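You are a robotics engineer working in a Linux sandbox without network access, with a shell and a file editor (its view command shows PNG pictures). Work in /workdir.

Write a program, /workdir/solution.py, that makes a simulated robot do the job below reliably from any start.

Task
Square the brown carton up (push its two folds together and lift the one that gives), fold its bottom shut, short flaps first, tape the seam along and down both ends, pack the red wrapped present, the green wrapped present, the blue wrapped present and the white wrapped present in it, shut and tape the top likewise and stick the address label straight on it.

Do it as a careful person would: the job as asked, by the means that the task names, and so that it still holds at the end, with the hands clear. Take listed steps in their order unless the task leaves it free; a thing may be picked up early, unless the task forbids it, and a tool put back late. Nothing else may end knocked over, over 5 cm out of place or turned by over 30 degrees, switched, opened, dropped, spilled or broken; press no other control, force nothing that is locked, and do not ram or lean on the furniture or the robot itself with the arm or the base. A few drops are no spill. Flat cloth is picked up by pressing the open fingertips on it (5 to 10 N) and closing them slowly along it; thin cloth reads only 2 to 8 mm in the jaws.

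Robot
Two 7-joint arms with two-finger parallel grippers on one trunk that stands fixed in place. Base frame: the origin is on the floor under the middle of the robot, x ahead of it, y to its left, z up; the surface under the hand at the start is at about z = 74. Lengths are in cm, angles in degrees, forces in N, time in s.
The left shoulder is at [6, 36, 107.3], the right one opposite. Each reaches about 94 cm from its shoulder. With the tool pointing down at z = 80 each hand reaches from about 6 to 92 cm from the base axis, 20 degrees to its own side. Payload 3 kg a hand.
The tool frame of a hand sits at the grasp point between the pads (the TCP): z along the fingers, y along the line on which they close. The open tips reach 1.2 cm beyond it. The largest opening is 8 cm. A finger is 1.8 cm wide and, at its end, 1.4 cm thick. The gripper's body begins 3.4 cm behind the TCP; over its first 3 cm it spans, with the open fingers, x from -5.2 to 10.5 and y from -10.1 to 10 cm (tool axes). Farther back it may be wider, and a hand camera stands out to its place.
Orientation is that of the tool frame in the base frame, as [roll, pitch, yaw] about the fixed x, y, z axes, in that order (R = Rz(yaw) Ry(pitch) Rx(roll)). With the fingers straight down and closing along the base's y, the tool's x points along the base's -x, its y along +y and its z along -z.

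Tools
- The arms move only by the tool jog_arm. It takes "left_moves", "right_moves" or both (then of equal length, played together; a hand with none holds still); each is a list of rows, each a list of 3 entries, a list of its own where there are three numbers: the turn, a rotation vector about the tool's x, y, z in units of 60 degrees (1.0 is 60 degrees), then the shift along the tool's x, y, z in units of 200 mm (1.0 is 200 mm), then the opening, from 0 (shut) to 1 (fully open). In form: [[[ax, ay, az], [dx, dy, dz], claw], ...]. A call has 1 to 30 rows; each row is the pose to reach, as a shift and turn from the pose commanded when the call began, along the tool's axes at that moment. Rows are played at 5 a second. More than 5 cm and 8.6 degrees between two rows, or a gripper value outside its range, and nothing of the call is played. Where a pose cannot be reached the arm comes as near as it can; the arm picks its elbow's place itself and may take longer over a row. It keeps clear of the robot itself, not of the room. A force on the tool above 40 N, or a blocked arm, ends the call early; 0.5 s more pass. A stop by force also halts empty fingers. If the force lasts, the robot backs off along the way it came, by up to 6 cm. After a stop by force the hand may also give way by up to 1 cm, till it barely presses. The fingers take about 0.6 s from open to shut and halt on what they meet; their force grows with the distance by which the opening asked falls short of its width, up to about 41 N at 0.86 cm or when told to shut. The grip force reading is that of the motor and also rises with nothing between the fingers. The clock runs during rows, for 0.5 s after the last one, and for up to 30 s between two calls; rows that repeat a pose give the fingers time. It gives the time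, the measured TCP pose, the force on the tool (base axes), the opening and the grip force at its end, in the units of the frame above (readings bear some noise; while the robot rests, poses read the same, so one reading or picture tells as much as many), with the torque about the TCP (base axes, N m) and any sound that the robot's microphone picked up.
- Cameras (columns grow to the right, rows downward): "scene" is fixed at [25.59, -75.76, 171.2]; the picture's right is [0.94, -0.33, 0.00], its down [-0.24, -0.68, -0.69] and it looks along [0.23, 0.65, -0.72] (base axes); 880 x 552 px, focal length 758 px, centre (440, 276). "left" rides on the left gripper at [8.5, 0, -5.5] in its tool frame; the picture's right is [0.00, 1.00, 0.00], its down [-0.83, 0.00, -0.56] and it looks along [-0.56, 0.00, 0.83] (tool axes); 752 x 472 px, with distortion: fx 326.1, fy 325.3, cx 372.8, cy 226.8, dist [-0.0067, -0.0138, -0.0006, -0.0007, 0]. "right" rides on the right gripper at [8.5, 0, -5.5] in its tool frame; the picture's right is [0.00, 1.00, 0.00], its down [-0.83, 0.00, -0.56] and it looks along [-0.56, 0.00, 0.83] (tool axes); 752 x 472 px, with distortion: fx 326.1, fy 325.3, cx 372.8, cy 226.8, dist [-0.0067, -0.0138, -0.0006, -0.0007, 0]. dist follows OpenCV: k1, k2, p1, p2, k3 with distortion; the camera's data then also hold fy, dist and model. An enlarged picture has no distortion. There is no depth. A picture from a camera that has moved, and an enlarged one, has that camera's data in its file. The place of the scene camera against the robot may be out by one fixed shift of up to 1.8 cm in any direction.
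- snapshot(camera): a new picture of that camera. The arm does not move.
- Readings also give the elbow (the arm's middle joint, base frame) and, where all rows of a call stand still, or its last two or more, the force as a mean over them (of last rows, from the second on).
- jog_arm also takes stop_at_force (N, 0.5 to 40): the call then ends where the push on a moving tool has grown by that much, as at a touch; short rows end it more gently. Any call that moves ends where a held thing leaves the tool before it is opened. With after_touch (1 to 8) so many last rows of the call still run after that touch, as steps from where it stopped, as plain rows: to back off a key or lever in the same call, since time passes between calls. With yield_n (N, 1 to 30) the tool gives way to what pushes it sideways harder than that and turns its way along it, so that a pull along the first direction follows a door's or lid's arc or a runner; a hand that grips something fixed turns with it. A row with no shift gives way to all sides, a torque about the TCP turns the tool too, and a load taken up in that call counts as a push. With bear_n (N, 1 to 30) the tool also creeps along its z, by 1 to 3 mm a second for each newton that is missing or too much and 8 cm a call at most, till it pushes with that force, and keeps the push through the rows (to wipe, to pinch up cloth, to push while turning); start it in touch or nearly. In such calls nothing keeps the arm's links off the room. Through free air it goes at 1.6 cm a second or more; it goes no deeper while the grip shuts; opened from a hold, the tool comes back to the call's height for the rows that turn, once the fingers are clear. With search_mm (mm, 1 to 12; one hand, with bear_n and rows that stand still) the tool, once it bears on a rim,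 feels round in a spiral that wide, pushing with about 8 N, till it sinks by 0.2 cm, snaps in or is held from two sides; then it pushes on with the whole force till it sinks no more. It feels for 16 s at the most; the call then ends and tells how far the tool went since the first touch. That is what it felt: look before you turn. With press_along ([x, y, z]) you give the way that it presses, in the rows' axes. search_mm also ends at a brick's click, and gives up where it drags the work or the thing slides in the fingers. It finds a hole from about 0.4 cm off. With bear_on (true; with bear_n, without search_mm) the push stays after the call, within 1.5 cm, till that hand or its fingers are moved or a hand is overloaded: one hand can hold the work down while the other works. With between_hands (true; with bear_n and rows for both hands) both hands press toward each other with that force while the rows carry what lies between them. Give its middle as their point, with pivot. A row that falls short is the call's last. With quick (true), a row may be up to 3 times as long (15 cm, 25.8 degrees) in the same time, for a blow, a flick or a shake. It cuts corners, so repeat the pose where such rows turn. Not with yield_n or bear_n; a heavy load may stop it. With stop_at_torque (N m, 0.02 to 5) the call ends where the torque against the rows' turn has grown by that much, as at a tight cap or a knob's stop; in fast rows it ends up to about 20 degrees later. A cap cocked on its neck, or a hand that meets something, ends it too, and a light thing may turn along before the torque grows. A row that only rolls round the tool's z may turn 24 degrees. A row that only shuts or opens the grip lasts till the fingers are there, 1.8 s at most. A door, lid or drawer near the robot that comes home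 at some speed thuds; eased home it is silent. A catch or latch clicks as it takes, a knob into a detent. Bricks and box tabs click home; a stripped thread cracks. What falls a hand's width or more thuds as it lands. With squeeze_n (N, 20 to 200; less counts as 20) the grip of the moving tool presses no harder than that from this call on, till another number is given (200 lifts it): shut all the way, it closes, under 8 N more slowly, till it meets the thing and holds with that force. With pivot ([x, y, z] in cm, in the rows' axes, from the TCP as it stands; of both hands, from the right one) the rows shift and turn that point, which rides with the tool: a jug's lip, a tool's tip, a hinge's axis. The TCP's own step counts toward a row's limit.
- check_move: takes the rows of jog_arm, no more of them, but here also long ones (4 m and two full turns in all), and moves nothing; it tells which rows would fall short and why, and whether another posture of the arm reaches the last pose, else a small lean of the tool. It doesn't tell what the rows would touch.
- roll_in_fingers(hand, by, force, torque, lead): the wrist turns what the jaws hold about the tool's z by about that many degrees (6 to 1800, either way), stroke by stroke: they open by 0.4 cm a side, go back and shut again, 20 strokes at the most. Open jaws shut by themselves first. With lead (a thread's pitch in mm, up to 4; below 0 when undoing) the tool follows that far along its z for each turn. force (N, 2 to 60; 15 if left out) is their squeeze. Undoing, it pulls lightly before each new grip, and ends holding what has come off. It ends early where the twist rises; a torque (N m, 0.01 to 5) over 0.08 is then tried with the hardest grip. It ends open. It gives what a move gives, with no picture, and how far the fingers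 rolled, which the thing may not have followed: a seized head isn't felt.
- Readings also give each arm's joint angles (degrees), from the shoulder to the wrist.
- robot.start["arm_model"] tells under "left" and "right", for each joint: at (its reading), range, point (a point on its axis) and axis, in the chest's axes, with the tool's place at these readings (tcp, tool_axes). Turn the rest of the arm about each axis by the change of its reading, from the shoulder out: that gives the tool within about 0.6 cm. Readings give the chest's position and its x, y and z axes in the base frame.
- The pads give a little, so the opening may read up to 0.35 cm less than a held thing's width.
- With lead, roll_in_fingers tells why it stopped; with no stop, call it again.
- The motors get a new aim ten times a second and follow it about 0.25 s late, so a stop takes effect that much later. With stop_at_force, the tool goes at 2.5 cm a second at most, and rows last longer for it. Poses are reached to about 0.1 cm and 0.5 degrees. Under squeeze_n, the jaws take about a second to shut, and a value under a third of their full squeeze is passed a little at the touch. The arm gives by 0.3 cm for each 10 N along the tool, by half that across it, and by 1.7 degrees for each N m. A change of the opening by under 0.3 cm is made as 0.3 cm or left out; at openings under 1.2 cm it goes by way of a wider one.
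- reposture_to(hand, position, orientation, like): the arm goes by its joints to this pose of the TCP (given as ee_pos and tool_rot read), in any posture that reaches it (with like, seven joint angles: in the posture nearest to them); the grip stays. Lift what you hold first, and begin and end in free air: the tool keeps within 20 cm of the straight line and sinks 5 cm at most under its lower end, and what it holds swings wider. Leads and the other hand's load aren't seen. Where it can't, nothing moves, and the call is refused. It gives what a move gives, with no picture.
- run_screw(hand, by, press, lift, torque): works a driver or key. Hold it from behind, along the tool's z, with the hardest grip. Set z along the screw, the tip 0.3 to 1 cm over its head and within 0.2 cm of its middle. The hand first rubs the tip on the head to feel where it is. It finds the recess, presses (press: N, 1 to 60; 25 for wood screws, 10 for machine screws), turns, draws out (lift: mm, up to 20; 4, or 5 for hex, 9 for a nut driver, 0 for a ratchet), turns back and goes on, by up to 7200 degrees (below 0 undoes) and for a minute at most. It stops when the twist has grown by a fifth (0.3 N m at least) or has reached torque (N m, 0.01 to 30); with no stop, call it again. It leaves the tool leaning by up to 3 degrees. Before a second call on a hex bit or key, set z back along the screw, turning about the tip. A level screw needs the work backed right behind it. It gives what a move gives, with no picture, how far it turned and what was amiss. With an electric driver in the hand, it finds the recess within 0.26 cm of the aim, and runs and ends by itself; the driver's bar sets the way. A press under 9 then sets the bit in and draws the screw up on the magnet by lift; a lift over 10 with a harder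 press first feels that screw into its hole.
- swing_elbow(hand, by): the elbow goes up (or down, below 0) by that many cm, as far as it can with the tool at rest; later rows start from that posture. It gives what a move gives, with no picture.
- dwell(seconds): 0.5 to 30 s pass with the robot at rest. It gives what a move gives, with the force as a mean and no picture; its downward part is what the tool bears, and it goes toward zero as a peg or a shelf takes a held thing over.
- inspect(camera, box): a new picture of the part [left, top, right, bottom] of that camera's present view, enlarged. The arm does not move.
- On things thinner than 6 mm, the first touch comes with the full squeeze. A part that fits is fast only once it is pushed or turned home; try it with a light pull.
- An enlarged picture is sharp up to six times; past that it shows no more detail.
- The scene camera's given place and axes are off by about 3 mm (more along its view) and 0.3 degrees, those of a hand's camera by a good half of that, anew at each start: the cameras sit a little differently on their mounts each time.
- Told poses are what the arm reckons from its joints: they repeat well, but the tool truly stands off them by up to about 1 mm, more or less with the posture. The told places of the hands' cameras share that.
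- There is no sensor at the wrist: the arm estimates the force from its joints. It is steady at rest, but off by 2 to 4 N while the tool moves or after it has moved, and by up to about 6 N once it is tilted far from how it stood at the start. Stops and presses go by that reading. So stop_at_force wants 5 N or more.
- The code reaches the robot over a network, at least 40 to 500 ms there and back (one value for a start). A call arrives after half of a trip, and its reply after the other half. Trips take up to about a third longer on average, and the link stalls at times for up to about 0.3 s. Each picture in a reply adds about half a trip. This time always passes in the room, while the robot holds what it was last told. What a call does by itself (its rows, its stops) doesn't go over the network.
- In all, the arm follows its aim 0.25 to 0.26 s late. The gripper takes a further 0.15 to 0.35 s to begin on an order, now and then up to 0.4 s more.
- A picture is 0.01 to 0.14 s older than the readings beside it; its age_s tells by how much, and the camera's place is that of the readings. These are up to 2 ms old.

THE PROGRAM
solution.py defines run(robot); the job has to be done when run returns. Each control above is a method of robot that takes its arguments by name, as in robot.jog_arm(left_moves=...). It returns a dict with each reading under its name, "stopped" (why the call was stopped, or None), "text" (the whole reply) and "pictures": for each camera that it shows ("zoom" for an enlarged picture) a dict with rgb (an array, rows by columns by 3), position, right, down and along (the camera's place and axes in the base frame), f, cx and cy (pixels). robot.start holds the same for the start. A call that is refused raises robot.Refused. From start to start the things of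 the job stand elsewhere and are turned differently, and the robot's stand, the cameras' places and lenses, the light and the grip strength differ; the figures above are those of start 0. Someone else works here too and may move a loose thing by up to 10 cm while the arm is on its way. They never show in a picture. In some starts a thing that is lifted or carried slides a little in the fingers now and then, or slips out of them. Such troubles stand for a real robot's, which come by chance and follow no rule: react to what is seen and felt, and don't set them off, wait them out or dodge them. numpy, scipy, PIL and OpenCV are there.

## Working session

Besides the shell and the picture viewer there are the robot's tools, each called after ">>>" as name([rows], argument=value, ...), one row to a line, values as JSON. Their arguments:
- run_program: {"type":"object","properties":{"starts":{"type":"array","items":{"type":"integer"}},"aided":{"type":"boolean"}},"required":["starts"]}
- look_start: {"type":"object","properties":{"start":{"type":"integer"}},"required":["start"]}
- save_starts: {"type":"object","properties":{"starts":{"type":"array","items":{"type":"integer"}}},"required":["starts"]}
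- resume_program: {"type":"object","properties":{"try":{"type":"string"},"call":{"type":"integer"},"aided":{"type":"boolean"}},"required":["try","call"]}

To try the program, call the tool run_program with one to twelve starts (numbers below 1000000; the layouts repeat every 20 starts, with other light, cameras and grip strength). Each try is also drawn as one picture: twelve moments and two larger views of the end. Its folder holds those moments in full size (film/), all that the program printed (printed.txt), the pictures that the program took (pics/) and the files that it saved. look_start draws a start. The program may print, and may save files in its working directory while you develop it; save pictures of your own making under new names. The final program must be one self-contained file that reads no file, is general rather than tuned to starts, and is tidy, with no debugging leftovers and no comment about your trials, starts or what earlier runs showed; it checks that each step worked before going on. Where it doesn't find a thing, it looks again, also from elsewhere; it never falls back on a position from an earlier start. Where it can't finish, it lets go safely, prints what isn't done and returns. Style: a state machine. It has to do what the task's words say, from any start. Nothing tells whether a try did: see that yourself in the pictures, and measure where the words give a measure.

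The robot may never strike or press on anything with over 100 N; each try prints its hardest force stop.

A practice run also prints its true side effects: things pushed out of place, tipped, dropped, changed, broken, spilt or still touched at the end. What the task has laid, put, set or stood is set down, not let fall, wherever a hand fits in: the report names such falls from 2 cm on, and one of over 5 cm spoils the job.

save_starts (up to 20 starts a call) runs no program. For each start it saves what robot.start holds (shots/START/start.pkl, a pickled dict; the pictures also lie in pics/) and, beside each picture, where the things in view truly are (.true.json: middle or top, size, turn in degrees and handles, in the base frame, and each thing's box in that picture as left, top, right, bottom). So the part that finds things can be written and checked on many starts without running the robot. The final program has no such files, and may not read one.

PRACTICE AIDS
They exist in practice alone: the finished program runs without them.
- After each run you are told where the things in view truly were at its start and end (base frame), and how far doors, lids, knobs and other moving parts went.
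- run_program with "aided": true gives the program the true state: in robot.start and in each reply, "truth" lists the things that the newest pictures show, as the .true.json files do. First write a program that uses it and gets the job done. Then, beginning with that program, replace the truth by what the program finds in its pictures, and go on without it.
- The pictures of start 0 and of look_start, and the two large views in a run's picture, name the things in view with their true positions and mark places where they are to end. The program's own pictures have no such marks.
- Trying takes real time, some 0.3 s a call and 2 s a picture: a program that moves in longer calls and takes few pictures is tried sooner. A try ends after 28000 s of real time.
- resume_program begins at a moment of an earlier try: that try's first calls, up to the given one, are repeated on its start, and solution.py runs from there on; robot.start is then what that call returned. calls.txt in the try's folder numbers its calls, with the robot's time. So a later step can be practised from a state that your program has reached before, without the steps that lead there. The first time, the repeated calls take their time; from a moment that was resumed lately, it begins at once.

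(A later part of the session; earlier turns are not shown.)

View /workdir/runs/085_start341/film.png

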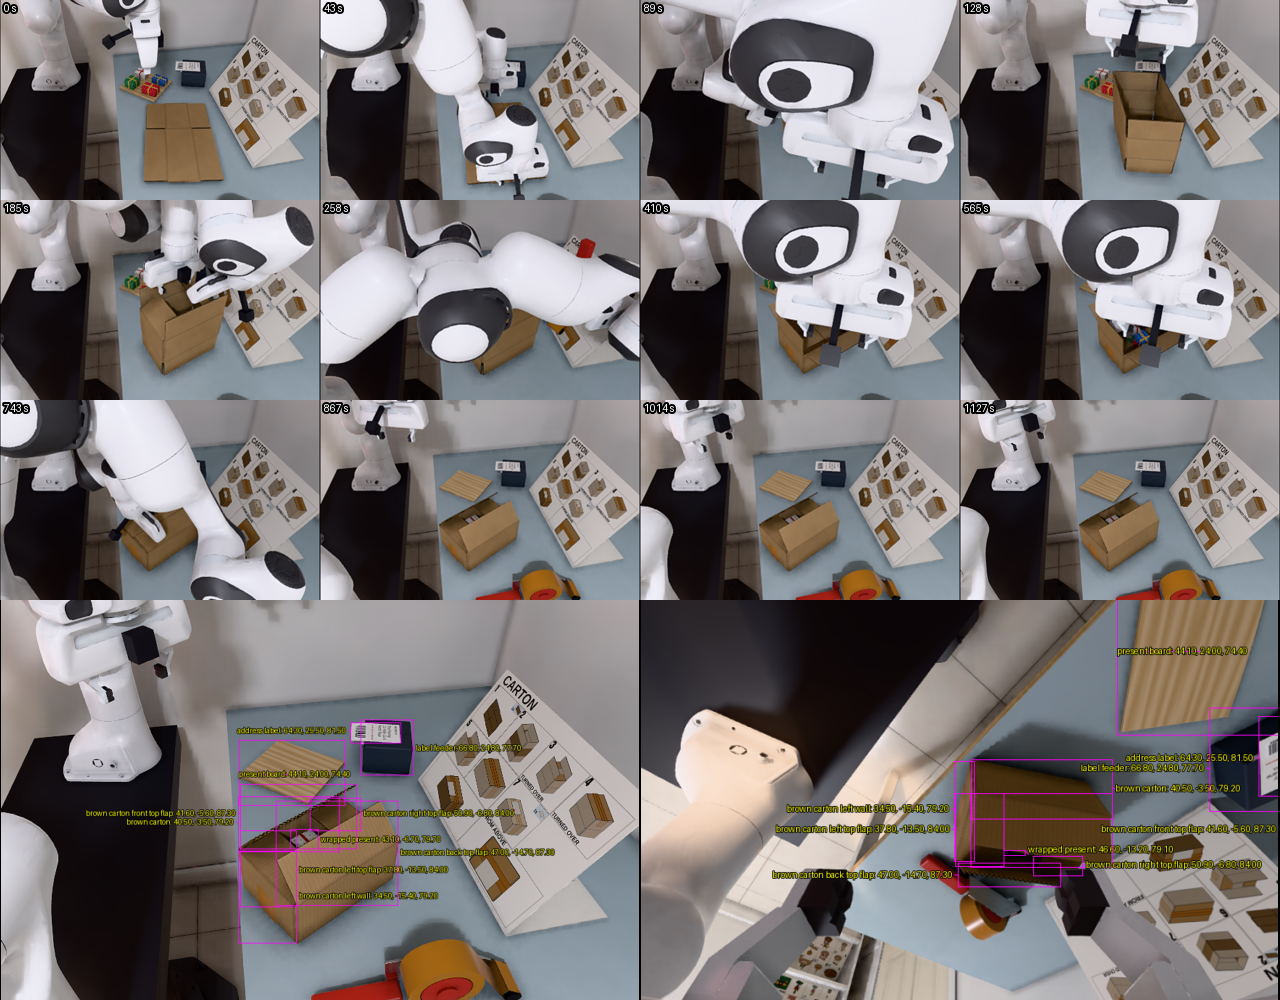

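```bash
cd /workdir; cat src/p3_things.py; cat src/p2_vision.py
```

```text
# ---------------------------------------------------------------- the things: shapes, colours, finding them

PRESENTS = {'red': (7.0, 4.4, 3.4), 'green': (5.0, 5.0, 3.8), 'blue': (6.6, 4.0, 2.8), 'white': (5.6, 4.6, 3.2)}
Present = namedtuple('Present', 'frame size')
BOARD = box((-9.5, 9.5), (-8.5, 8.5), (0, 0.8))
LABEL_Z = TABLE + 7.5
LABEL = box((-5.7, 5.7), (-3.8, 3.8), (0,))
UNDER_LABEL = box((-5.7, -3.3), (-3.8, 3.8), (-7.5, 0.5))
FEEDER = box((-3.3, 8.5), (-6, 6), (-7.5, 0))
LEAFLET_LEAN = 20
GUN_Z = TABLE + 2.9
GUN_HUB = drum(3.6, 0.87, 3.63, (2.45,))
GUN_HANDLE = box((-15.3, -2.4), (-2.87, -0.69), (-1.55, 1.55))
GUN_ROLL = drum(3.6, 0.87, 5.4, (-2.9, 2.6))
GUN_NOSE = box((7.5, 15.4), (-6.4, -1.5), (-2.9, 2.6))
GUN_TIP = box((12.5, 15.4), (-6.4, -2.5), (-2.9, 2.6))
GUN_PLATE = np.array([(x, y, -2.75) for x, y in ((-3.6, -2.9), (-3.6, 2.45), (6.5, 2.35), (15, -4.9), (14.3, -6))])
GUN_ROLLER, GUN_TAIL = vec(14.15, -5.15, 0), vec(-15.3, -1.77, 0)
CORNERS = box((-1, 1), (-1, 1), (-1, 1))
FLAT = box((-18.3, 18.3), (-12.5, 12.5), (0.1, 1.0))


def rectangle(x0, x1, y0, y1):
    return box((x0, x1), (y0, y1), (0,))


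def shade(view):
    """Log brightness against the table's."""
    table = view.seen & (abs(view.warm) < 0.08) & (view.light > np.percentile(view.light, 25))
    return view.light - np.median(view.light[table if table.sum() > 500 else view.seen])


def cardboard(view):
    return ramp(view.warm, 0.5, 0.2)


def red_plastic(view):
    return ramp(-view.green, 0.2, 0.2)


def off_table(view):
    return np.maximum(ramp(abs(view.warm), 0.15, 0.06), ramp(-shade(view), 1.2, 0.2))


def wrapping(view, name):
    """Evidence for a present's paper; its ribbon counts as background."""
    if name == 'red':
        mask = (view.green < -0.2) & (view.warm > 0.6)
    elif name == 'green':
        mask = view.green - 0.35 * np.maximum(view.warm, 0) > 0.3
    elif name == 'blue':
        mask = (view.warm < -0.45) & (shade(view) > -1.3 + 0.8 * (view.warm + 0.6)) & (view.green < 0.5)
    else:
        dark = np.maximum(-shade(view), 0)
        mask = (view.warm > 0.1) & (view.warm < 0.45 + 0.3 * dark) & (abs(view.green) < 0.15) & (dark < 1.1)
    return 2 * cv2.GaussianBlur(np.float32(mask), (0, 0), 1) - 1


def without(plan, solids):
    """The plan view with these solids' footprints counted as background."""
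    plan = plan.copy()
    for solid in solids:
        corners = (solid[:, 1::-1] - (MAP_Y[0], MAP_X[0])) * MAP_RES
        cv2.fillConvexPoly(plan, cv2.convexHull(np.int32(corners)), -1)
    return plan


def find_table(views):
    """x of the table's near edge and y of its right and left ends."""
    plan = cv2.blur(plan_view(views, off_table, TABLE), (9, 3))
    step = np.roll(plan, 2, 0) - np.roll(plan, -2, 0)
    edge = MAP_X[np.argmax(step[:, abs(MAP_Y) < 45].mean(1) * (MAP_X < 55))]
    band = plan[(MAP_X > edge + 3) & (MAP_X < edge + 35)].mean(0)
    ends = MAP_Y[band < -0.6]
    return edge, ends.min(), ends.max()


def find_leaflet(views, edge):
    """Frame at the middle of the leaflet's foot, x away from the robot."""
    plan = plan_view(views, lambda view: off_table(view) * (view.warm < 0.55) * (shade(view) > -1.2), TABLE)
    plan[(MAP_X < edge + 22) | (MAP_X > edge + 65)] = 0
    pattern = [(-1, rectangle(-3, 3, -25, 25)), (1, rectangle(0, 4, -21, 21))]
    place, score = spot(plan, pattern, range(-40, 41, 2))
    return level(*place) if score > 0.35 else None


def follow_flat_carton(views, flat):
    place, match = fit(views, cardboard, lambda p: [level(*p) @ FLAT], (*flat.p[:2], flat.yaw), (3, 3, 8))
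    return level(*place) if match > 0.42 else None


def find_flat_carton(views):
    """Frame at the flat carton's middle, x from the fold beside the short panel to the other fold."""
    pattern = [(-1, rectangle(-21, 21, -15, 15)), (1, FLAT)]
    place, score = spot(plan_view(views, cardboard, TABLE + 1), pattern, range(0, 180, 5))
    flat = follow_flat_carton(views, level(*place))
    if score < 0.6 or flat is None:
        return None

    def slots(frame):
        points = frame @ box(np.arange(-4.2, -2.7, 0.1), np.r_[-11:-6:0.5, 6:11:0.5], (1.2,))
        depths = [np.ptp(sample(view.light, view.project(points)).reshape(15, -1), axis=0) for view in views]
        return np.median(depths, axis=1).sum()
    return max((flat, flat @ level(0, 0, 180, 0)), key=slots)


def gun_solids(frame):
    return [frame @ part for part in (GUN_HANDLE, GUN_ROLL, GUN_NOSE)]


def find_gun(views):
    """Frame of the tape gun on the table, x from its handle to its roller."""
    pattern = [(-0.5, drum(3.6, 0.87, 5.4, (0,))), (1, GUN_HUB), (1, GUN_HANDLE)]
    place, score = spot(plan_view(views, red_plastic, GUN_Z + 2), pattern, range(0, 360, 6))
    place, match = fit(views, red_plastic, lambda p: [level(*p, GUN_Z) @ part for part in (GUN_HUB, GUN_HANDLE)],
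                       place, (1, 1, 4))
    return level(*place, GUN_Z) if score > 0.4 and match > 0.6 else None


def find_red(views):
    """Where most red plastic shows."""
    plan = cv2.blur(np.maximum(plan_view(views, red_plastic, TABLE + 4), 0), (8 * MAP_RES,) * 2)
    _, share, _, (j, i) = cv2.minMaxLoc(plan)
    return vec(MAP_X[i], MAP_Y[j], TABLE) if share > 0.15 else None


def red_ray(view):
    """Direction to the middle of what is red in the picture, None if there is too little for the gun."""
    rows, columns = np.nonzero(cv2.erode(np.uint8((red_plastic(view) > 0.5) & view.seen), np.ones((3, 3))))
    if len(rows) < 150:
        return None
    return unit(np.append((vec(np.median(columns), np.median(rows)) - view.centre) / view.focal, 1) @ view.axes)


def fit_gun(views, pose_of, starts, steps):
    """The best of the poses pose_of(start, params), and the share of the red in the pictures that it explains."""
    maps = []
    for view in views:
        red, warm = red_plastic(view), cardboard(view)
        layers = np.dstack([0 * red, np.maximum(red, np.minimum(warm, -0.3)), 0.3 * np.minimum(warm, -red)])
        maps.append(cv2.resize(layers * view.seen[..., None], None, fx=0.5, fy=0.5, interpolation=cv2.INTER_AREA))

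    def score(pose):
        total = 0
        for view, layers in zip(views, maps):
            eye, painted = pose.inv() @ view.position, np.zeros(layers.shape[:2], np.uint8)
            parts = [(GUN_ROLL, 2), (GUN_HUB * (1, 1, np.sign(eye[2])), 1)]
            parts.insert(2 if eye[0] < -2 else 0, (GUN_HANDLE, 1))
            parts.insert(0 if eye[2] > 0 else 3, (GUN_PLATE, 0))
            for solid, layer in parts:
                view.paint(painted, pose @ solid, layer)
            total += sum(layers[..., layer][painted == layer].sum() for layer in (1, 2))
        return total
    zero = np.zeros(len(steps))
    tries = [(*climb(lambda p: score(pose_of(start, p)), zero, steps, 3), start)
             for start in sorted(starts, key=lambda start: score(pose_of(start, zero)))[-8:]]
    params, _, start = max(tries, key=lambda result: result[1])
    params, best = climb(lambda p: score(pose_of(start, p)), params, np.divide(steps, 2))
    return pose_of(start, params), best / sum(np.maximum(layers[..., 1], 0).sum() + 1 for layers in maps)


def find_fallen_gun(views, guess=None):
    """The pose of a gun that may lie on either side or lean on something."""
    rays = [(view.position, ray) for view in views if (ray := red_ray(view)) is not None]
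    if len(rays) < 2:
        return None
    across = [np.eye(3) - np.outer(ray, ray) for _, ray in rays]
    middle = np.linalg.solve(sum(across), sum(a @ eye for a, (eye, _) in zip(across, rays)))
    starts = [guess] if guess else [
        tool(middle, rot(Z, yaw) @ rot(Y, pitch) @ rot(X, roll), offset=vec(x, -1, 0)) for x in (-8, -2)
        for yaw, pitch, roll in box(range(0, 360, 20), (-30, 0, 30, 60), range(0, 360, 45))]

    def pose_of(start, p):
        return start @ tool(p[:3] - 4 * X, Rotation.from_rotvec(np.radians(p[3:])).as_matrix(), offset=-4 * X)
    gun, match = fit_gun(views, pose_of, starts, (2, 2, 2, 20, 10, 10))
    return gun if match > 0.6 else None


def find_label(views):
    """Frame of the label on its feeder, x from its free end, which faces the robot, into the feeder."""
    plan = plan_view(views, lambda view: ramp(shade(view), -0.6, 0.3), LABEL_Z)
    place, score = spot(plan, [(-1, FEEDER), (1, LABEL)], range(0, 360, 6))
    place[2], stuck = wrap(place[2], 180), rectangle(-2, 5.7, -3.8, 3.8)

    def paper(view):
        inside = view.cover([level(*place, LABEL_Z) @ stuck]) & view.seen
        return ramp(view.light, np.percentile(view.light[inside], 70) - 0.6, 0.3) if inside.any() else 0 * view.light
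    place, match = fit(views, paper, lambda p: [level(*p, LABEL_Z) @ stuck], place, (0.5, 0.5, 4), rough=False)
    return level(*place, LABEL_Z) if score > 0.55 and match > 0.4 else None


def find_label_on_lid(view, guess):
    """Frame of the label where it lies flat on the carton."""
    place, match = fit([view], lambda view: -cardboard(view), lambda p: [level(*p, guess.p[2]) @ LABEL],
                       (*guess.p[:2], guess.yaw), (0.7, 0.7, 5), rough=False)
    return level(*place, guess.p[2]) if match > 0.5 else None


def find_board(views, taken):
    plan = without(plan_view(views, lambda view: ramp(abs(view.warm), 0.15, 0.06), TABLE + 0.8), taken)
    place, score = spot(plan, [(-1, rectangle(-11.5, 11.5, -10.5, 10.5)), (1, BOARD)], range(0, 180, 4))
    return level(*place) if score > 0.6 else None


def present_solid(size):
    return box((-size[0] / 2, size[0] / 2), (-size[1] / 2, size[1] / 2), (0, size[2]))


def ribbon_samples(size):
    """Points on a present's two ribbons (weight below 0) and beside them, from its middle, with their normals."""
    points, normals, weights = [], [], []
    for band, run, face in ((0, 1, 2), (1, 0, 2), (0, 2, 1), (1, 2, 0)):
        along = np.arange(0.8 if run < 2 else 0.25, size[run] / 2 - 0.25, 0.5)
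        for weight, across in ((-2, (-0.2, 0, 0.2)), (1, (-0.9, -0.7, -0.5, 0.5, 0.7, 0.9))):
            grid = box(across, np.r_[-along, along], (-size[face] / 2, size[face] / 2))
            points.append(grid[:, np.argsort((band, run, face))])
            normals.append(np.sign(grid[:, 2:]) * np.eye(3)[face])
            weights.append(np.full(len(grid), weight))
    return np.concatenate(points), np.concatenate(normals), np.concatenate(weights)


def present_match(view, paper, pose, size, ribbons):
    """How well the ribbons and the outline of a present with its middle at this pose lie on the paper, 1 at best."""
    points, normals, weights = ribbons
    weights = weights * np.maximum(normals @ unit(pose.inv() @ view.position), 0)
    match = weights @ sample(paper, view.project(pose @ points)) / abs(weights).sum() / 2
    for sign in (1, -1):
        corners = view.project(pose @ (CORNERS * (np.array(size) / 2 - 0.25 * sign)))
        hull = cv2.convexHull(np.float32(corners))[:, 0]
        sides = np.roll(hull, -1, 0) - hull
        outline = sample(paper, hull[:, None] + np.arange(0.05, 1, 0.1)[:, None] * sides[:, None])
        match += sign * np.average(outline.mean(1), weights=np.hypot(*sides.T)) / 4
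    return match


def find_present(view, name, board, taken):
    """The present as it lies, also on its side or end: the frame under its middle and its size in that frame."""
    size, paper = PRESENTS[name], np.where(view.seen, wrapping(view, name), np.float32(-1))
    plan, ribbons = without(plan_view([view], lambda _: paper + 1, TABLE + 2.5) - 1, taken), ribbon_samples(size)
    if name == 'white':
        red_ribbon = plan_view([view], lambda _: wrapping(view, 'red'), TABLE + 2.5) > 0
        plan[cv2.dilate(np.uint8(red_ribbon), np.ones((5 * MAP_RES,) * 2)) == 0] = -1
    for _ in range(3):
        blob, _ = spot(plan, [(-0.4, drum(0, 0, 5, (0,))), (1, drum(0, 0, 2.5, (0,)))], (0,))
        rows, columns = np.nonzero((plan > 0) & (np.hypot(MAP_X[:, None] - blob[0], MAP_Y - blob[1]) < 6))
        if len(rows) < 3 * MAP_RES ** 2:
            break
        blob[:2] = MAP_X[rows].mean(), MAP_Y[columns].mean()
        ray, tries = vec(*blob[:2], TABLE + 2.5) - view.position, []
        for tumble in (np.eye(3), rot(X, 90), rot(Y, 90)):
            lying = abs(tumble @ size)

            def foot(p):
                on_board = (abs(board.inv() @ vec(*p[:2], TABLE)) < BOARD[-1])[:2].all()
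                return level(*p, TABLE + on_board * BOARD[-1, 2])

            def match(p):
                return present_match(view, paper, foot(p) @ Pose(lying[2] / 2 * Z, tumble), size, ribbons)
            middle = view.position + ray * (foot(blob).p[2] + lying[2] / 2 - view.position[2]) / ray[2]
            starts = (*middle[:2], 0) + box((-0.7, 0, 0.7), (-0.7, 0, 0.7), range(0, 180, 15))
            for start in sorted(starts, key=match)[-3:]:
                place, score = climb(match, start, (0.4, 0.4, 8))
                tries.append((score, Present(foot(place), lying)))
            score, present = max(tries, key=lambda result: result[0])
            if score > 0.66:
                break
        if score > 0.45:
            return present
        plan = without(plan, [drum(*blob[:2], 3, (0,))])
    return None


def hand_solids(opening):
    """Convex pieces of a gripper in its tool frame: fingers, body, box, camera, wrist."""
    half = opening / 2
    finger = np.vstack([box((-0.9, 0.9), (half, half + 1.4), (1.2,)), box((-1, 1), (half, half + 2.9), (-3.4,))])
    camera = np.array([(x, y, z) for x, z in ((7.5, -6.1), (9.3, -4.9), (10.9, -6.9), (9, -9)) for y in (-1.6, 1.6)])
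    return [finger, finger * (1, -1, 1), box((-1.9, 1.9), (-10.1, 10.1), (-10.5, -3.4)),
            box((-5.4, -1.9), (-3, 3), (-8.3, -4.3)), camera, drum(0, 0, 4.4, (-29.5, -11))]


def hand_at(pose):
    return pose @ hand_solids(pose.opening or 0)


# ---------------------------------------------------------------- pictures

MAP_RES = 3
MAP_X, MAP_Y = np.arange(10, 115, 1 / MAP_RES), np.arange(-85, 75, 1 / MAP_RES)


def ramp(value, zero, width):
    return np.clip((value - zero) / width, -1, 1)


class View:
    """An undistorted picture as log-colour features; `warm` and `green` are 0 on the table."""

    def __init__(self, picture, blockers=()):
        self.position = np.array(picture['position'], float)
        self.axes = np.array([picture[k] for k in ('right', 'down', 'along')], float)
        self.focal = vec(picture['f'], picture.get('fy', picture['f']))
        self.centre = vec(picture['cx'], picture['cy'])
        matrix = np.vstack([np.c_[np.diag(self.focal), self.centre], Z])
        dist = np.array(picture.get('dist', np.zeros(5)), float)
        rgb = cv2.undistort(np.asarray(picture['rgb'], np.float32) + 6, matrix, dist)
        self.shape = rgb.shape[:2]
        self.seen = cv2.erode((rgb.min(-1) > 5.9).astype(np.uint8), np.ones((5, 5))) > 0
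        self.hide(blockers)
        r, g, b = np.log(np.maximum(cv2.GaussianBlur(rgb, (0, 0), 0.8), 6)).transpose(2, 0, 1)
        self.warm, self.green, self.light = r - b, g - (r + b) / 2, (r + g + b) / 3

    def hide(self, solids, margin=0.25):
        self.seen &= ~self.cover([solid + margin * np.sign(solid - solid.mean(0)) for solid in solids])

    def table_colour(self):
        """The table is the coolest large area in front of the robot."""
        region = self.seen & self.cover([box((40, 70), (-50, 40), (TABLE,))])
        region &= abs(self.warm - np.percentile(self.warm[region], 20)) < 0.1
        return np.median(self.warm[region]), np.median(self.green[region])

    def balance(self, table_colour):
        self.warm -= table_colour[0]
        self.green -= table_colour[1]

    def project(self, points):
        local = (np.asarray(points, float) - self.position) @ self.axes.T
        return local[..., :2] / np.maximum(local[..., 2:], 1.0) * self.focal + self.centre

    def paint(self, image, solid, value):
        """Fill in this convex solid on an image of the view, which may be smaller than the picture."""
        if ((solid - self.position) @ self.axes[2]).max() > 1:
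            corners = np.clip((self.project(solid) + 0.5) * len(image) / self.shape[0] - 0.5, -3000, 3000)
            cv2.fillConvexPoly(image, cv2.convexHull(np.int32(corners * 8)), value, shift=3)

    def cover(self, solids, shrink=1):
        """Mask of the pixels that these convex solids fill."""
        mask = np.zeros((self.shape[0] // shrink, self.shape[1] // shrink), np.uint8)
        for solid in solids:
            self.paint(mask, solid, 1)
        return mask > 0

    def outline(self, solids):
        """Samples of the silhouette: two vertex numbers, the share between them, the outward normal."""
        samples, first = [], 0
        for solid in solids:
            uv = self.project(solid)
            hull = cv2.convexHull(np.float32(uv), returnPoints=False).ravel()
            for a, b in zip(hull, np.roll(hull, -1)):
                length = np.linalg.norm(uv[b] - uv[a])
                if 2 < length < 3000:
                    normal = (uv[b] - uv[a])[::-1] * (1, -1) / length
                    count = int(length // 5) + 1
                    samples += [(first + a, first + b, (k + 0.5) / count, *normal) for k in range(count)]
            first += len(solid)
        samples = np.array(samples).reshape(-1, 5)
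        uv, normals = self.outline_pixels(samples, solids), samples[:, 3:]
        free = np.float32(self.seen & ~self.cover(solids))
        keep = (sample(free, uv + 2.5 * normals) > 0.9) & (sample(np.float32(self.seen), uv - 2.5 * normals) > 0.9)
        return samples[keep]

    def outline_pixels(self, samples, solids):
        uv = self.project(np.concatenate(solids))
        a, b, share = samples[:, 0].astype(int), samples[:, 1].astype(int), samples[:, 2:3]
        return uv[a] * (1 - share) + uv[b] * share


def sample(image, uv):
    if not len(uv):
        return np.zeros(uv.shape[:-1])
    grid = np.float32(uv).reshape(len(uv), -1, 2)
    return cv2.remap(np.float32(image), grid, None, cv2.INTER_LINEAR).reshape(uv.shape[:-1])


def plan_view(views, evidence, z):
    """The views' mean evidence on the level plane at height z, 0 where none sees it."""
    grid = np.stack(np.meshgrid(MAP_X, MAP_Y, [z], indexing='ij'), -1)[:, :, 0]
    total, weight = 0, 0
    for view in views:
        uv = view.project(grid)
        total = total + sample(evidence(view) * view.seen, uv)
        weight = weight + sample(view.seen, uv)
    return np.float32(total / np.maximum(weight, 1))


def spot(plan, patches, yaws):
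    """Best (x, y, yaw) and score for a pattern of (weight, polygon) patches on a plan view."""
    reach = int(MAP_RES * max(np.hypot(*polygon[:, :2].T).max() for _, polygon in patches)) + 1
    padded = cv2.copyMakeBorder(plan, reach, reach, reach, reach, cv2.BORDER_CONSTANT, value=0)
    best = (None, -np.inf)
    for yaw in yaws:
        pattern = np.zeros((2 * reach + 1,) * 2, np.float32)
        for weight, polygon in patches:
            corners = (polygon @ rot(Z, yaw).T)[:, 1::-1] * MAP_RES + reach
            cv2.fillConvexPoly(pattern, cv2.convexHull(np.int32(corners * 8)), weight, shift=3)
        _, score, _, (j, i) = cv2.minMaxLoc(cv2.matchTemplate(padded, pattern / abs(pattern).sum(), cv2.TM_CCORR))
        if score > best[1]:
            best = (vec(MAP_X[i], MAP_Y[j], yaw), score)
    return best


def fit(views, evidence, model, start, spread, rough=True):
    """Fit model(params) -> convex solids to the evidence (+1 on the thing, -1 beside it).

    Returns the parameters and the share of the silhouette that lies on an edge of the evidence.
    """
    start, spread = np.array(start, float), np.array(spread, float)
    maps = [np.float32(evidence(view) * view.seen) for view in views]
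    params, free = start.copy(), np.flatnonzero(spread)
    if rough:
        small = [cv2.resize(m, (m.shape[1] // 2, m.shape[0] // 2), interpolation=cv2.INTER_AREA) for m in maps]

        def overlap(p):
            solids = model(p)
            area = sum(m[view.cover(solids, 2)].sum() for view, m in zip(views, small))
            return area - 5 * np.sum(((p - start)[free] / spread[free]) ** 2)
        params, _ = climb(overlap, start, spread)
    for reach in (8, 6, 4, 4):
        solids = model(params)
        nudged = [model(params + 0.01 * np.diag(spread)[i]) for i in free]
        slopes, offsets, total = [], [], 0
        for view, image in zip(views, maps):
            samples = view.outline(solids)
            uv, normals = view.outline_pixels(samples, solids), samples[:, 3:]
            offset, found = edge_offsets(image, uv, normals, reach)
            moves = [((view.outline_pixels(samples, other) - uv) * normals).sum(1) / 0.01 for other in nudged]
            slopes.append(np.transpose(moves)[found])
            offsets.append(offset[found])
            total += len(samples)
        slopes, offsets = np.concatenate(slopes), np.concatenate(offsets)
        step, pull = np.zeros(len(free)), (start - params)[free] / spread[free]
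        for width in (reach, reach / 2, reach / 3):
            weights = 0.1 / (1 + ((offsets - slopes @ step) / width) ** 2) ** 2
            step = np.linalg.solve(slopes.T * weights @ slopes + np.eye(len(free)), slopes.T * weights @ offsets + pull)
        params[free] += step * spread[free]
    return params, np.sum(abs(offsets - slopes @ step) < 3.5) / max(total, 20)


def edge_offsets(image, uv, normals, reach):
    """How far along each normal the evidence drops, and whether it does so within reach."""
    along = np.arange(-reach - 3, reach + 3.1, 0.5)
    profile = sample(image, uv[:, None] + along[:, None] * normals[:, None])
    sums = np.cumsum(np.c_[np.zeros(len(uv)), profile], 1)
    middles = np.arange(6, len(along) - 6)
    drop = (sums[:, middles] - sums[:, middles - 6] - sums[:, middles + 7] + sums[:, middles + 1]) / 6
    best = np.argmax(drop - 0.02 * abs(along[middles]), 1)
    near = np.clip(drop - 0.7 * drop[np.arange(len(uv)), best][:, None], 0, None)
    near *= abs(middles - middles[best][:, None]) <= 3
    return near @ along[middles] / np.maximum(near.sum(1), 1e-6), drop.max(1, initial=0) > 0.9
```

```bash
cd /workdir; cat dev/refit.py; ls runs/085_start341/pics | grep -E "^(34[0-9]|35[0-9])" ; cat tools/montage.py; cat dev/probe.py
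```

```text
"""Reload a logged carton fit: load(run, n) -> views, guesses, got, truth"""
import sys,glob,json,pickle; sys.path.insert(0,'/workdir/dev')
from main import *
from PIL import Image
def view(run,n):
    k=pickle.load(open(f'{run}/look_{n}.pkl','rb')); hand=k['hand']; other=LEFT if hand==RIGHT else RIGHT
    for j in sorted(glob.glob(f'{run}/pics/*_{hand}.json')):
        if j.endswith('true.json'): continue
        c=json.load(open(j))
        if np.allclose(c['position'],k['position'],atol=0.006) and (int(j.split('/')[-1].split('_')[0])>=0): yield_=(j,c); 
        else: continue
        c['rgb']=np.array(Image.open(j[:-5]+'.png').convert('RGB'))
        v=View(c,hand_at(k['pose'][hand])[:3]+hand_at(k['pose'][other])+k['hidden']); v.balance(k['colour']); v.file=j[:-5]+'.png'
        return v
def load(run,n):
    d=pickle.load(open(f'{run}/fit_{n}.pkl','rb'))
    return [view(run,m) for m in d['looks']],d['guesses'],d['got'],d['truth']
346_left.json
346_left.png
347_right.json
347_right.png
import sys
from PIL import Image, ImageDraw
def montage(paths, out, cols=3, w=600, labels=None):
    ims=[Image.open(p).convert('RGB') if isinstance(p,str) else p for p in paths]
    ims=[i.resize((w,int(i.height*w/i.width)),Image.LANCZOS) for i in ims]
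    h=max(i.height for i in ims)
    rows=(len(ims)+cols-1)//cols
    M=Image.new('RGB',(cols*w,rows*h))
    d=ImageDraw.Draw(M)
    for k,i in enumerate(ims):
        M.paste(i,((k%cols)*w,(k//cols)*h))
        l=labels[k] if labels else (paths[k][-30:] if isinstance(paths[k],str) else str(k))
        d.text(((k%cols)*w+3,(k//cols)*h+3),l,fill=(255,255,0))
    M.save(out)
if __name__=='__main__':
    montage(sys.argv[4:],sys.argv[1],int(sys.argv[2]),int(sys.argv[3]))
"""Instrumentation around dev/main.py: log.txt (calls), brief.txt (states, estimates vs truth), look_N.pkl, state_N.pkl."""
import sys, glob, pickle, shutil, time, traceback, os, numpy as np
import main as M
from gap import armgap
from main import *
class S: state=''; n=0; t=0; truth={}; now={}; elbow=0; looks=[]; minm=(99,'')
LOG=open('log.txt','a'); BR=open('brief.txt','a')
def log(*a): print(*a,file=LOG,flush=True)
def brief(*a): print(*a,file=BR,flush=True); log('==',*a)
r1=lambda v,d=1: str(np.round(np.asarray(v,float),d).tolist()).replace(' ','')
ri=lambda v: str(np.round(np.asarray(v,float)).astype(int).tolist()).replace(' ','')
RANGE=np.array([[-164,164],[-99,99],[-164,164],[6,174],[-164,164],[-33,179],[-209,119]])
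def key(t): return t['name']+(str(t['size'][0]) if t['name']=='wrapped present' else '')
call0=Arms.call
def call(self,name,**k):
    S.n+=1; f=sys._getframe(1); where=[]
    while f:
        if isinstance(f.f_locals.get('self'),Job) and f.f_code.co_name not in('run','f'): where.append('%s:%d'%(f.f_code.co_name,f.f_lineno))
        f=f.f_back
    try: r=call0(self,name,**k)
    except Trouble as e: brief(f'#{S.n} REFUSED',where[:2],str(e)[:200]); raise
    S.t=r.get('t',S.t)
    if r.get('truth'): S.now={key(t):t for t in r['truth']}; S.truth.update(S.now)
    if name in('snapshot','inspect'): log(f'#{S.n} {name} {k.get("camera")}',' '.join(where[:2])); return r
    hands=[h for h in HANDS if h+'_moves' in k or k.get('hand')==h]
    extra=[str(r['stopped'])[:130]] if r.get('stopped') else []
    extra+=[k_+':'+str(v)[:120] for k_,v in r.items() if 'out of reach' in k_ or k_=='heard' and v]
    o=[f'#{S.n} t{S.t:.0f}',name[:3] if name!='jog_arm' else '',' '.join(where[:2])]
    for h in hands:
        if S.state=='tape' and h==RIGHT: o.append('roller'+r1(S.job.carton.frame.inv()@self.pose[h]@GUN_GRIP.inv()@GUN_ROLLER-LID*Z,2)+'FK'+ri(self.force[h]@S.job.carton.frame.R)+('B' if 'bear_n' in k else '')+'M'+r1(np.array(r['right_moment'])@S.job.carton.frame.R,2))
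        o.append(f'| {h[0]}{r1(self.pose[h].p)} F{ri(self.force[h])} o{self.pose[h].opening} g{r[h+"_grasp_force"]:.0f} q{ri(self.joints[h])}')
        m=np.minimum(self.joints[h]-RANGE[:,0],RANGE[:,1]-self.joints[h])
        if m.min()<S.minm[0]: S.minm=(round(m.min()),f'{h[0]}J{m.argmin()+1}#{S.n}')
    g=armgap(self.joints[LEFT],self.joints[RIGHT])
    if g[0]<2.5: extra.append('armgap %.1f %s'%g)
    if name=='swing_elbow': brief(f'#{S.n} swing',where[:1],'y%.0f'%r['left_elbow'][1],ri(self.joints[LEFT]),str(r.get('stopped'))[:60])
    S.elbow=max(S.elbow,r['left_elbow'][1]); log(*o,*extra)
    odd=[e for e in extra if 'as much as was asked' not in e and not set(e[6:].replace(',',' ').split())<={'rip','snap'}]
    big=[h[0]+ri(self.force[h]) for h in HANDS if np.linalg.norm(self.force[h])>19]
    if odd or big: brief(f'#{S.n}',where[:2],*odd,*big)
    return r
Arms.call=call
from gap import gap as handgap
rows0=Arms.rows
def rows(self,paths,step,turn):
    R=rows0(self,paths,step,turn); worst=(3,'')
    for row in R[::2]+R[-1:]:
        p={**self.aim,**row}
        if p[LEFT].gap(p[RIGHT])[0]<32: worst=min(worst,handgap(p[LEFT],p[RIGHT],worst[0]))
    if worst[0]<2.2 and 'fold_short' not in S.state: brief(f'#{S.n+1} gap',*worst)
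    return R
Arms.rows=rows
look0=Arms.look
def look(self,hand,hidden=()):
    v=look0(self,hand,hidden); v.n=S.n
    pickle.dump(dict(hand=hand,pose=self.pose,hidden=list(hidden),colour=self.table_colour[hand],truth=S.now,position=v.position),open(f'look_{S.n}.pkl','wb'))
    return v
Arms.look=look
def true_carton(T,like):
    try:
        f=vec(*T['brown carton']['centre']); yaw=T['brown carton']['yaw']; th=T['brown carton left wall']['now']
        b=vec(*T['brown carton back wall']['centre']); c=(f+b)/2
    except KeyError: return None
    return c,wrap(yaw-like,180)+like,th
def flaps(T,z):
    e='bottom' if z>88 else 'top'
    return ri([T.get(f'brown carton {w} {e} flap',{}).get('now',999) for w in('front','back','left','right')])
fit0=M.fit_carton
def fitc(views,guess):
    c,m=fit0(views,guess); c.match=m; S.last=c; return c,m
M.fit_carton=fitc
best0=M.best_carton
def best(views,guesses,*a):
    S.last=None; S.area=-1e9; got=best0(views,guesses,*a); c=S.last; m=c.match; p=c.params(); T=S.truth; tc=true_carton(T,p[2])
    o=[f' #{S.n} carton',r1(p[:3]),'z%.0f'%c.frame.p[2],'sh%.0f'%p[3],'L'+ri(p[4:6]),'S'+ri(p[6:]),'m%.2f'%m]
    if tc: o+=['| err',r1(c.frame.R.T@(c.frame.p-tc[0]-4.7*Z)),'%.1f'%(p[2]-tc[1]),'th%.0f'%tc[2],flaps(T,c.frame.p[2])]
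    brief(*o); pickle.dump(dict(looks=[v.n for v in views],guesses=guesses,got=c,truth=dict(T)),open(f'fit_{S.n}.pkl','wb')); return got
M.best_carton=best
def spy(name,truth):
    f0=getattr(M,name)
    def f(*a,**k):
        r=r0=f0(*a,**k)
        if isinstance(r,Present):
            if not np.allclose(r.size,PRESENTS[a[1]]): brief('  tumbled',a[1],r.size)
            r=r.frame
        try: e=truth(r,*a)
        except Exception as x: e=''
        if e is not None: brief(f' #{S.n}',name,a[1] if name=='find_present' else '','NONE' if r is None else (r1([*r.p[:2],r.yaw]) if isinstance(r,Pose) else r1(r)),e)
        return r0
    setattr(M,name,f)
def off(r,k,turn=0,per=360,d=(0,0,0),quiet=True):
    t=S.truth[k]; c=level(*t['centre'][:2],t['yaw'])@vec(*d)
    if r is None: return 'true'+r1(t['centre'])+str(t['yaw'])+' tilt'+str(t.get('tilt'))
    e=[r.p[0]-c[0],r.p[1]-c[1],wrap(r.yaw-t['yaw']-turn,per)]
    return None if quiet and max(map(abs,e[:2]))<0.5 and abs(e[2])<2.5 else 'err'+r1(e)+' z%.1f'%t['centre'][2]
spy('find_flat_carton',lambda r,*a: off(r,'brown carton',d=(7.5,0,0),quiet=False))
spy('find_lying_carton',lambda r,*a: r1(S.truth['brown carton']['centre'])+str(S.truth['brown carton']['yaw'])+' th%.0f'%S.truth['brown carton left wall']['now'])
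spy('find_gun',lambda r,*a: off(r,'red tape gun'))
spy('find_label',lambda r,*a: off(r,'address label',90))
spy('find_label_on_lid',lambda r,*a: off(r,'address label',90,180,quiet=False)+' tilt%d'%S.truth['address label']['tilt'])
spy('find_present',lambda r,v,n,*a: off(r,'wrapped present%.1f'%PRESENTS[n][0],0,90 if n=='green' else 180))
fallen0=M.find_fallen_gun
def fallen(views,guess=None):
    t0=time.time(); g=fallen0(views,guess); t=S.truth.get('red tape gun')
    brief(f' #{S.n} fallen','NONE' if g is None else r1(g.p)+' x'+r1(g.R[:,0],2)+' z'+r1(g.R[:,2],2),'true',t and (t['centre'],t['yaw'],t.get('tilt')),[v.n for v in views],'%.0fs'%(time.time()-t0)); return g
M.find_fallen_gun=fallen
def stowed(job):
    K=job.carton.frame.at_height(TABLE); o=[]
    for n,s in PRESENTS.items():
        t=S.truth.get('wrapped present%.1f'%s[0])
        if t and (f'pack the {n} present' in job.done or n==job.unpacked()[0]): o.append(n[0]+r1(K.inv()@vec(*t['centre']))+'t%d'%t['tilt'])
    return ' '.join(o)
STATES='survey slide_carton square stand_up fold_short_flaps fold_long_flaps hold_flaps_shut take_gun tidy_gun fetch_gun tape check_taped turn_over open_long_flaps pack take_out raise_long_flaps take_label lay_label press_label regrip_label stand_clear look_again'.split()
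SOURCE=None
class Stop(BaseException): pass
def run(robot,stop=None,states=STATES,first=None,prepare=None):
    shutil.copy(M.__file__,'main_used.py'); job=S.job=Job(robot); state='survey'; t0=time.time()
    S.t=robot.start['t']
    if prepare: state=first; prepare(job); job.arms.wall=job.scene.left_end
    elif S.t>0.5:
        for f in sorted(glob.glob('/workdir/runs/*/state_*_*.pkl'),key=os.path.getmtime,reverse=True):
            if abs(float(f[:-4].split('_')[-1])-S.t)<1.5 and (not SOURCE or SOURCE in f):
                d=pickle.load(open(f,'rb'))
                if all(d['arms']['pose'][h].gap(job.arms.pose[h])[0]<0.3 for h in HANDS): break
        else: raise SystemExit('no saved state')
        job.__dict__.update(d['job']); job.arms.__dict__.update(d['arms']); S.n=d['n']; S.truth=d['truth']; state=first or d['state']; job.arms.wall=job.scene.left_end or np.inf
    def wrap_state(name):
        f0=getattr(Job,name)
        def f(self):
            pickle.dump(dict(job={k:v for k,v in self.__dict__.items() if k!='arms'},arms={k:v for k,v in self.arms.__dict__.items() if k!='robot'},n=S.n,truth=S.truth,state=name),open('state_%d_%.1f.pkl'%(S.n,S.t),'wb'))
            brief(f'>{name} #{S.n} t{S.t:.0f}',stowed(self) if name in('raise_long_flaps','take_label','take_out') or name=='pack' and self.lifted else '')
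            S.state=name
            if stop and stop(name,self): raise Stop
            try: return f0(self)
            except Trouble as e: brief(f'TROUBLE #{S.n}',name,str(e)[:150]); raise
            except Exception: brief('EXCEPTION',traceback.format_exc()[-900:]); raise
        f.__name__=name; setattr(Job,name,f)
    for name in states: wrap_state(name)
    try: job.run(getattr(job,state))
    except Stop: pass
    except Exception: brief(traceback.format_exc()[-900:]); raise
    finally: brief(f'END #{S.n} t{S.t:.0f} real{time.time()-t0:.0f} elbow{S.elbow:.0f}/{job.scene.left_end or 0:.0f} margin{S.minm} done{len(job.done)}')

# ---- deliberate drops, to practise the recoveries
def sabotage(robot,presents=0,gun=None,plan=None):
    rng=np.random.default_rng(int(abs(np.sum(robot.start['pictures']['left']['rgb'][::7,::7].astype(int))))+int(time.time()))
    names=list(rng.permutation(list(PRESENTS))[:presents])
    D={n:('across',rng.uniform(5,22)) if rng.random()<0.6 else ('down',rng.uniform(10,24)) for n in names}
    if gun: D['gun']=(gun,rng.choice(['out','back']),rng.uniform(0.05,0.95))
    if plan: D=dict(plan)
    brief('sabotage',D); call1=Arms.call
    def call(self,name,**k):
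        job=S.job; hit=None
        if name=='jog_arm':
            f=sys._getframe(1); stack=[]
            while f: stack.append(f.f_code.co_name); f=f.f_back
            def poses(h): return [self.aim[h]@Pose(20*np.array(s),Rotation.from_rotvec(np.radians(60*np.array(t))).as_matrix()) for t,s,c in k[h+'_moves']]
            n=job.unpacked()[0] if job.unpacked() else None
            if S.state=='pack' and n in D and 'left_moves' in k and self.aim[LEFT].opening==0 and self.pose[LEFT].opening>2.5:
                kind,v=D[n]
                for i,p in enumerate(poses(LEFT)):
                    r=np.hypot(*(p.p-job.carton.frame.p)[:2])
                    if p.p[2]>TABLE+8 and (r<v if kind=='across' else r<4 and p.p[2]<TABLE+v): hit=(LEFT,i,n,p); break
            if 'gun' in D and 'carry_gun' in stack and job.end==D['gun'][0] and ('put_gun_back' in stack)==(D['gun'][1]=='back'):
                i=int(D['gun'][2]*len(k['right_moves'])); hit=(RIGHT,i,'gun',poses(RIGHT)[i])
        if not hit: return call1(self,name,**k)
        h,i,n,p=hit; del D[n]; rows=k[h+'_moves']; w=min((self.pose[h].opening+1.0)/8,1); j=max(i-3,0)
        rows=rows[:j]+[[r[0],r[1],w] for r in rows[j:i+2]]; rows+=[rows[-1]]*3
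        r=dict(call1(self,name,**{h+'_moves':rows[:30]})); call1(self,name,**{h+'_moves':[[[0,0,0],[0,0,0],0.0]]})
        brief('DROP',n,'at K',r1(job.carton.frame.at_height(TABLE).inv()@p.p),'o',self.pose[h].opening)
        r['stopped']='stopped in row %d (%s hand): the held thing left the tool'%(i,h); return r
    Arms.call=call
```

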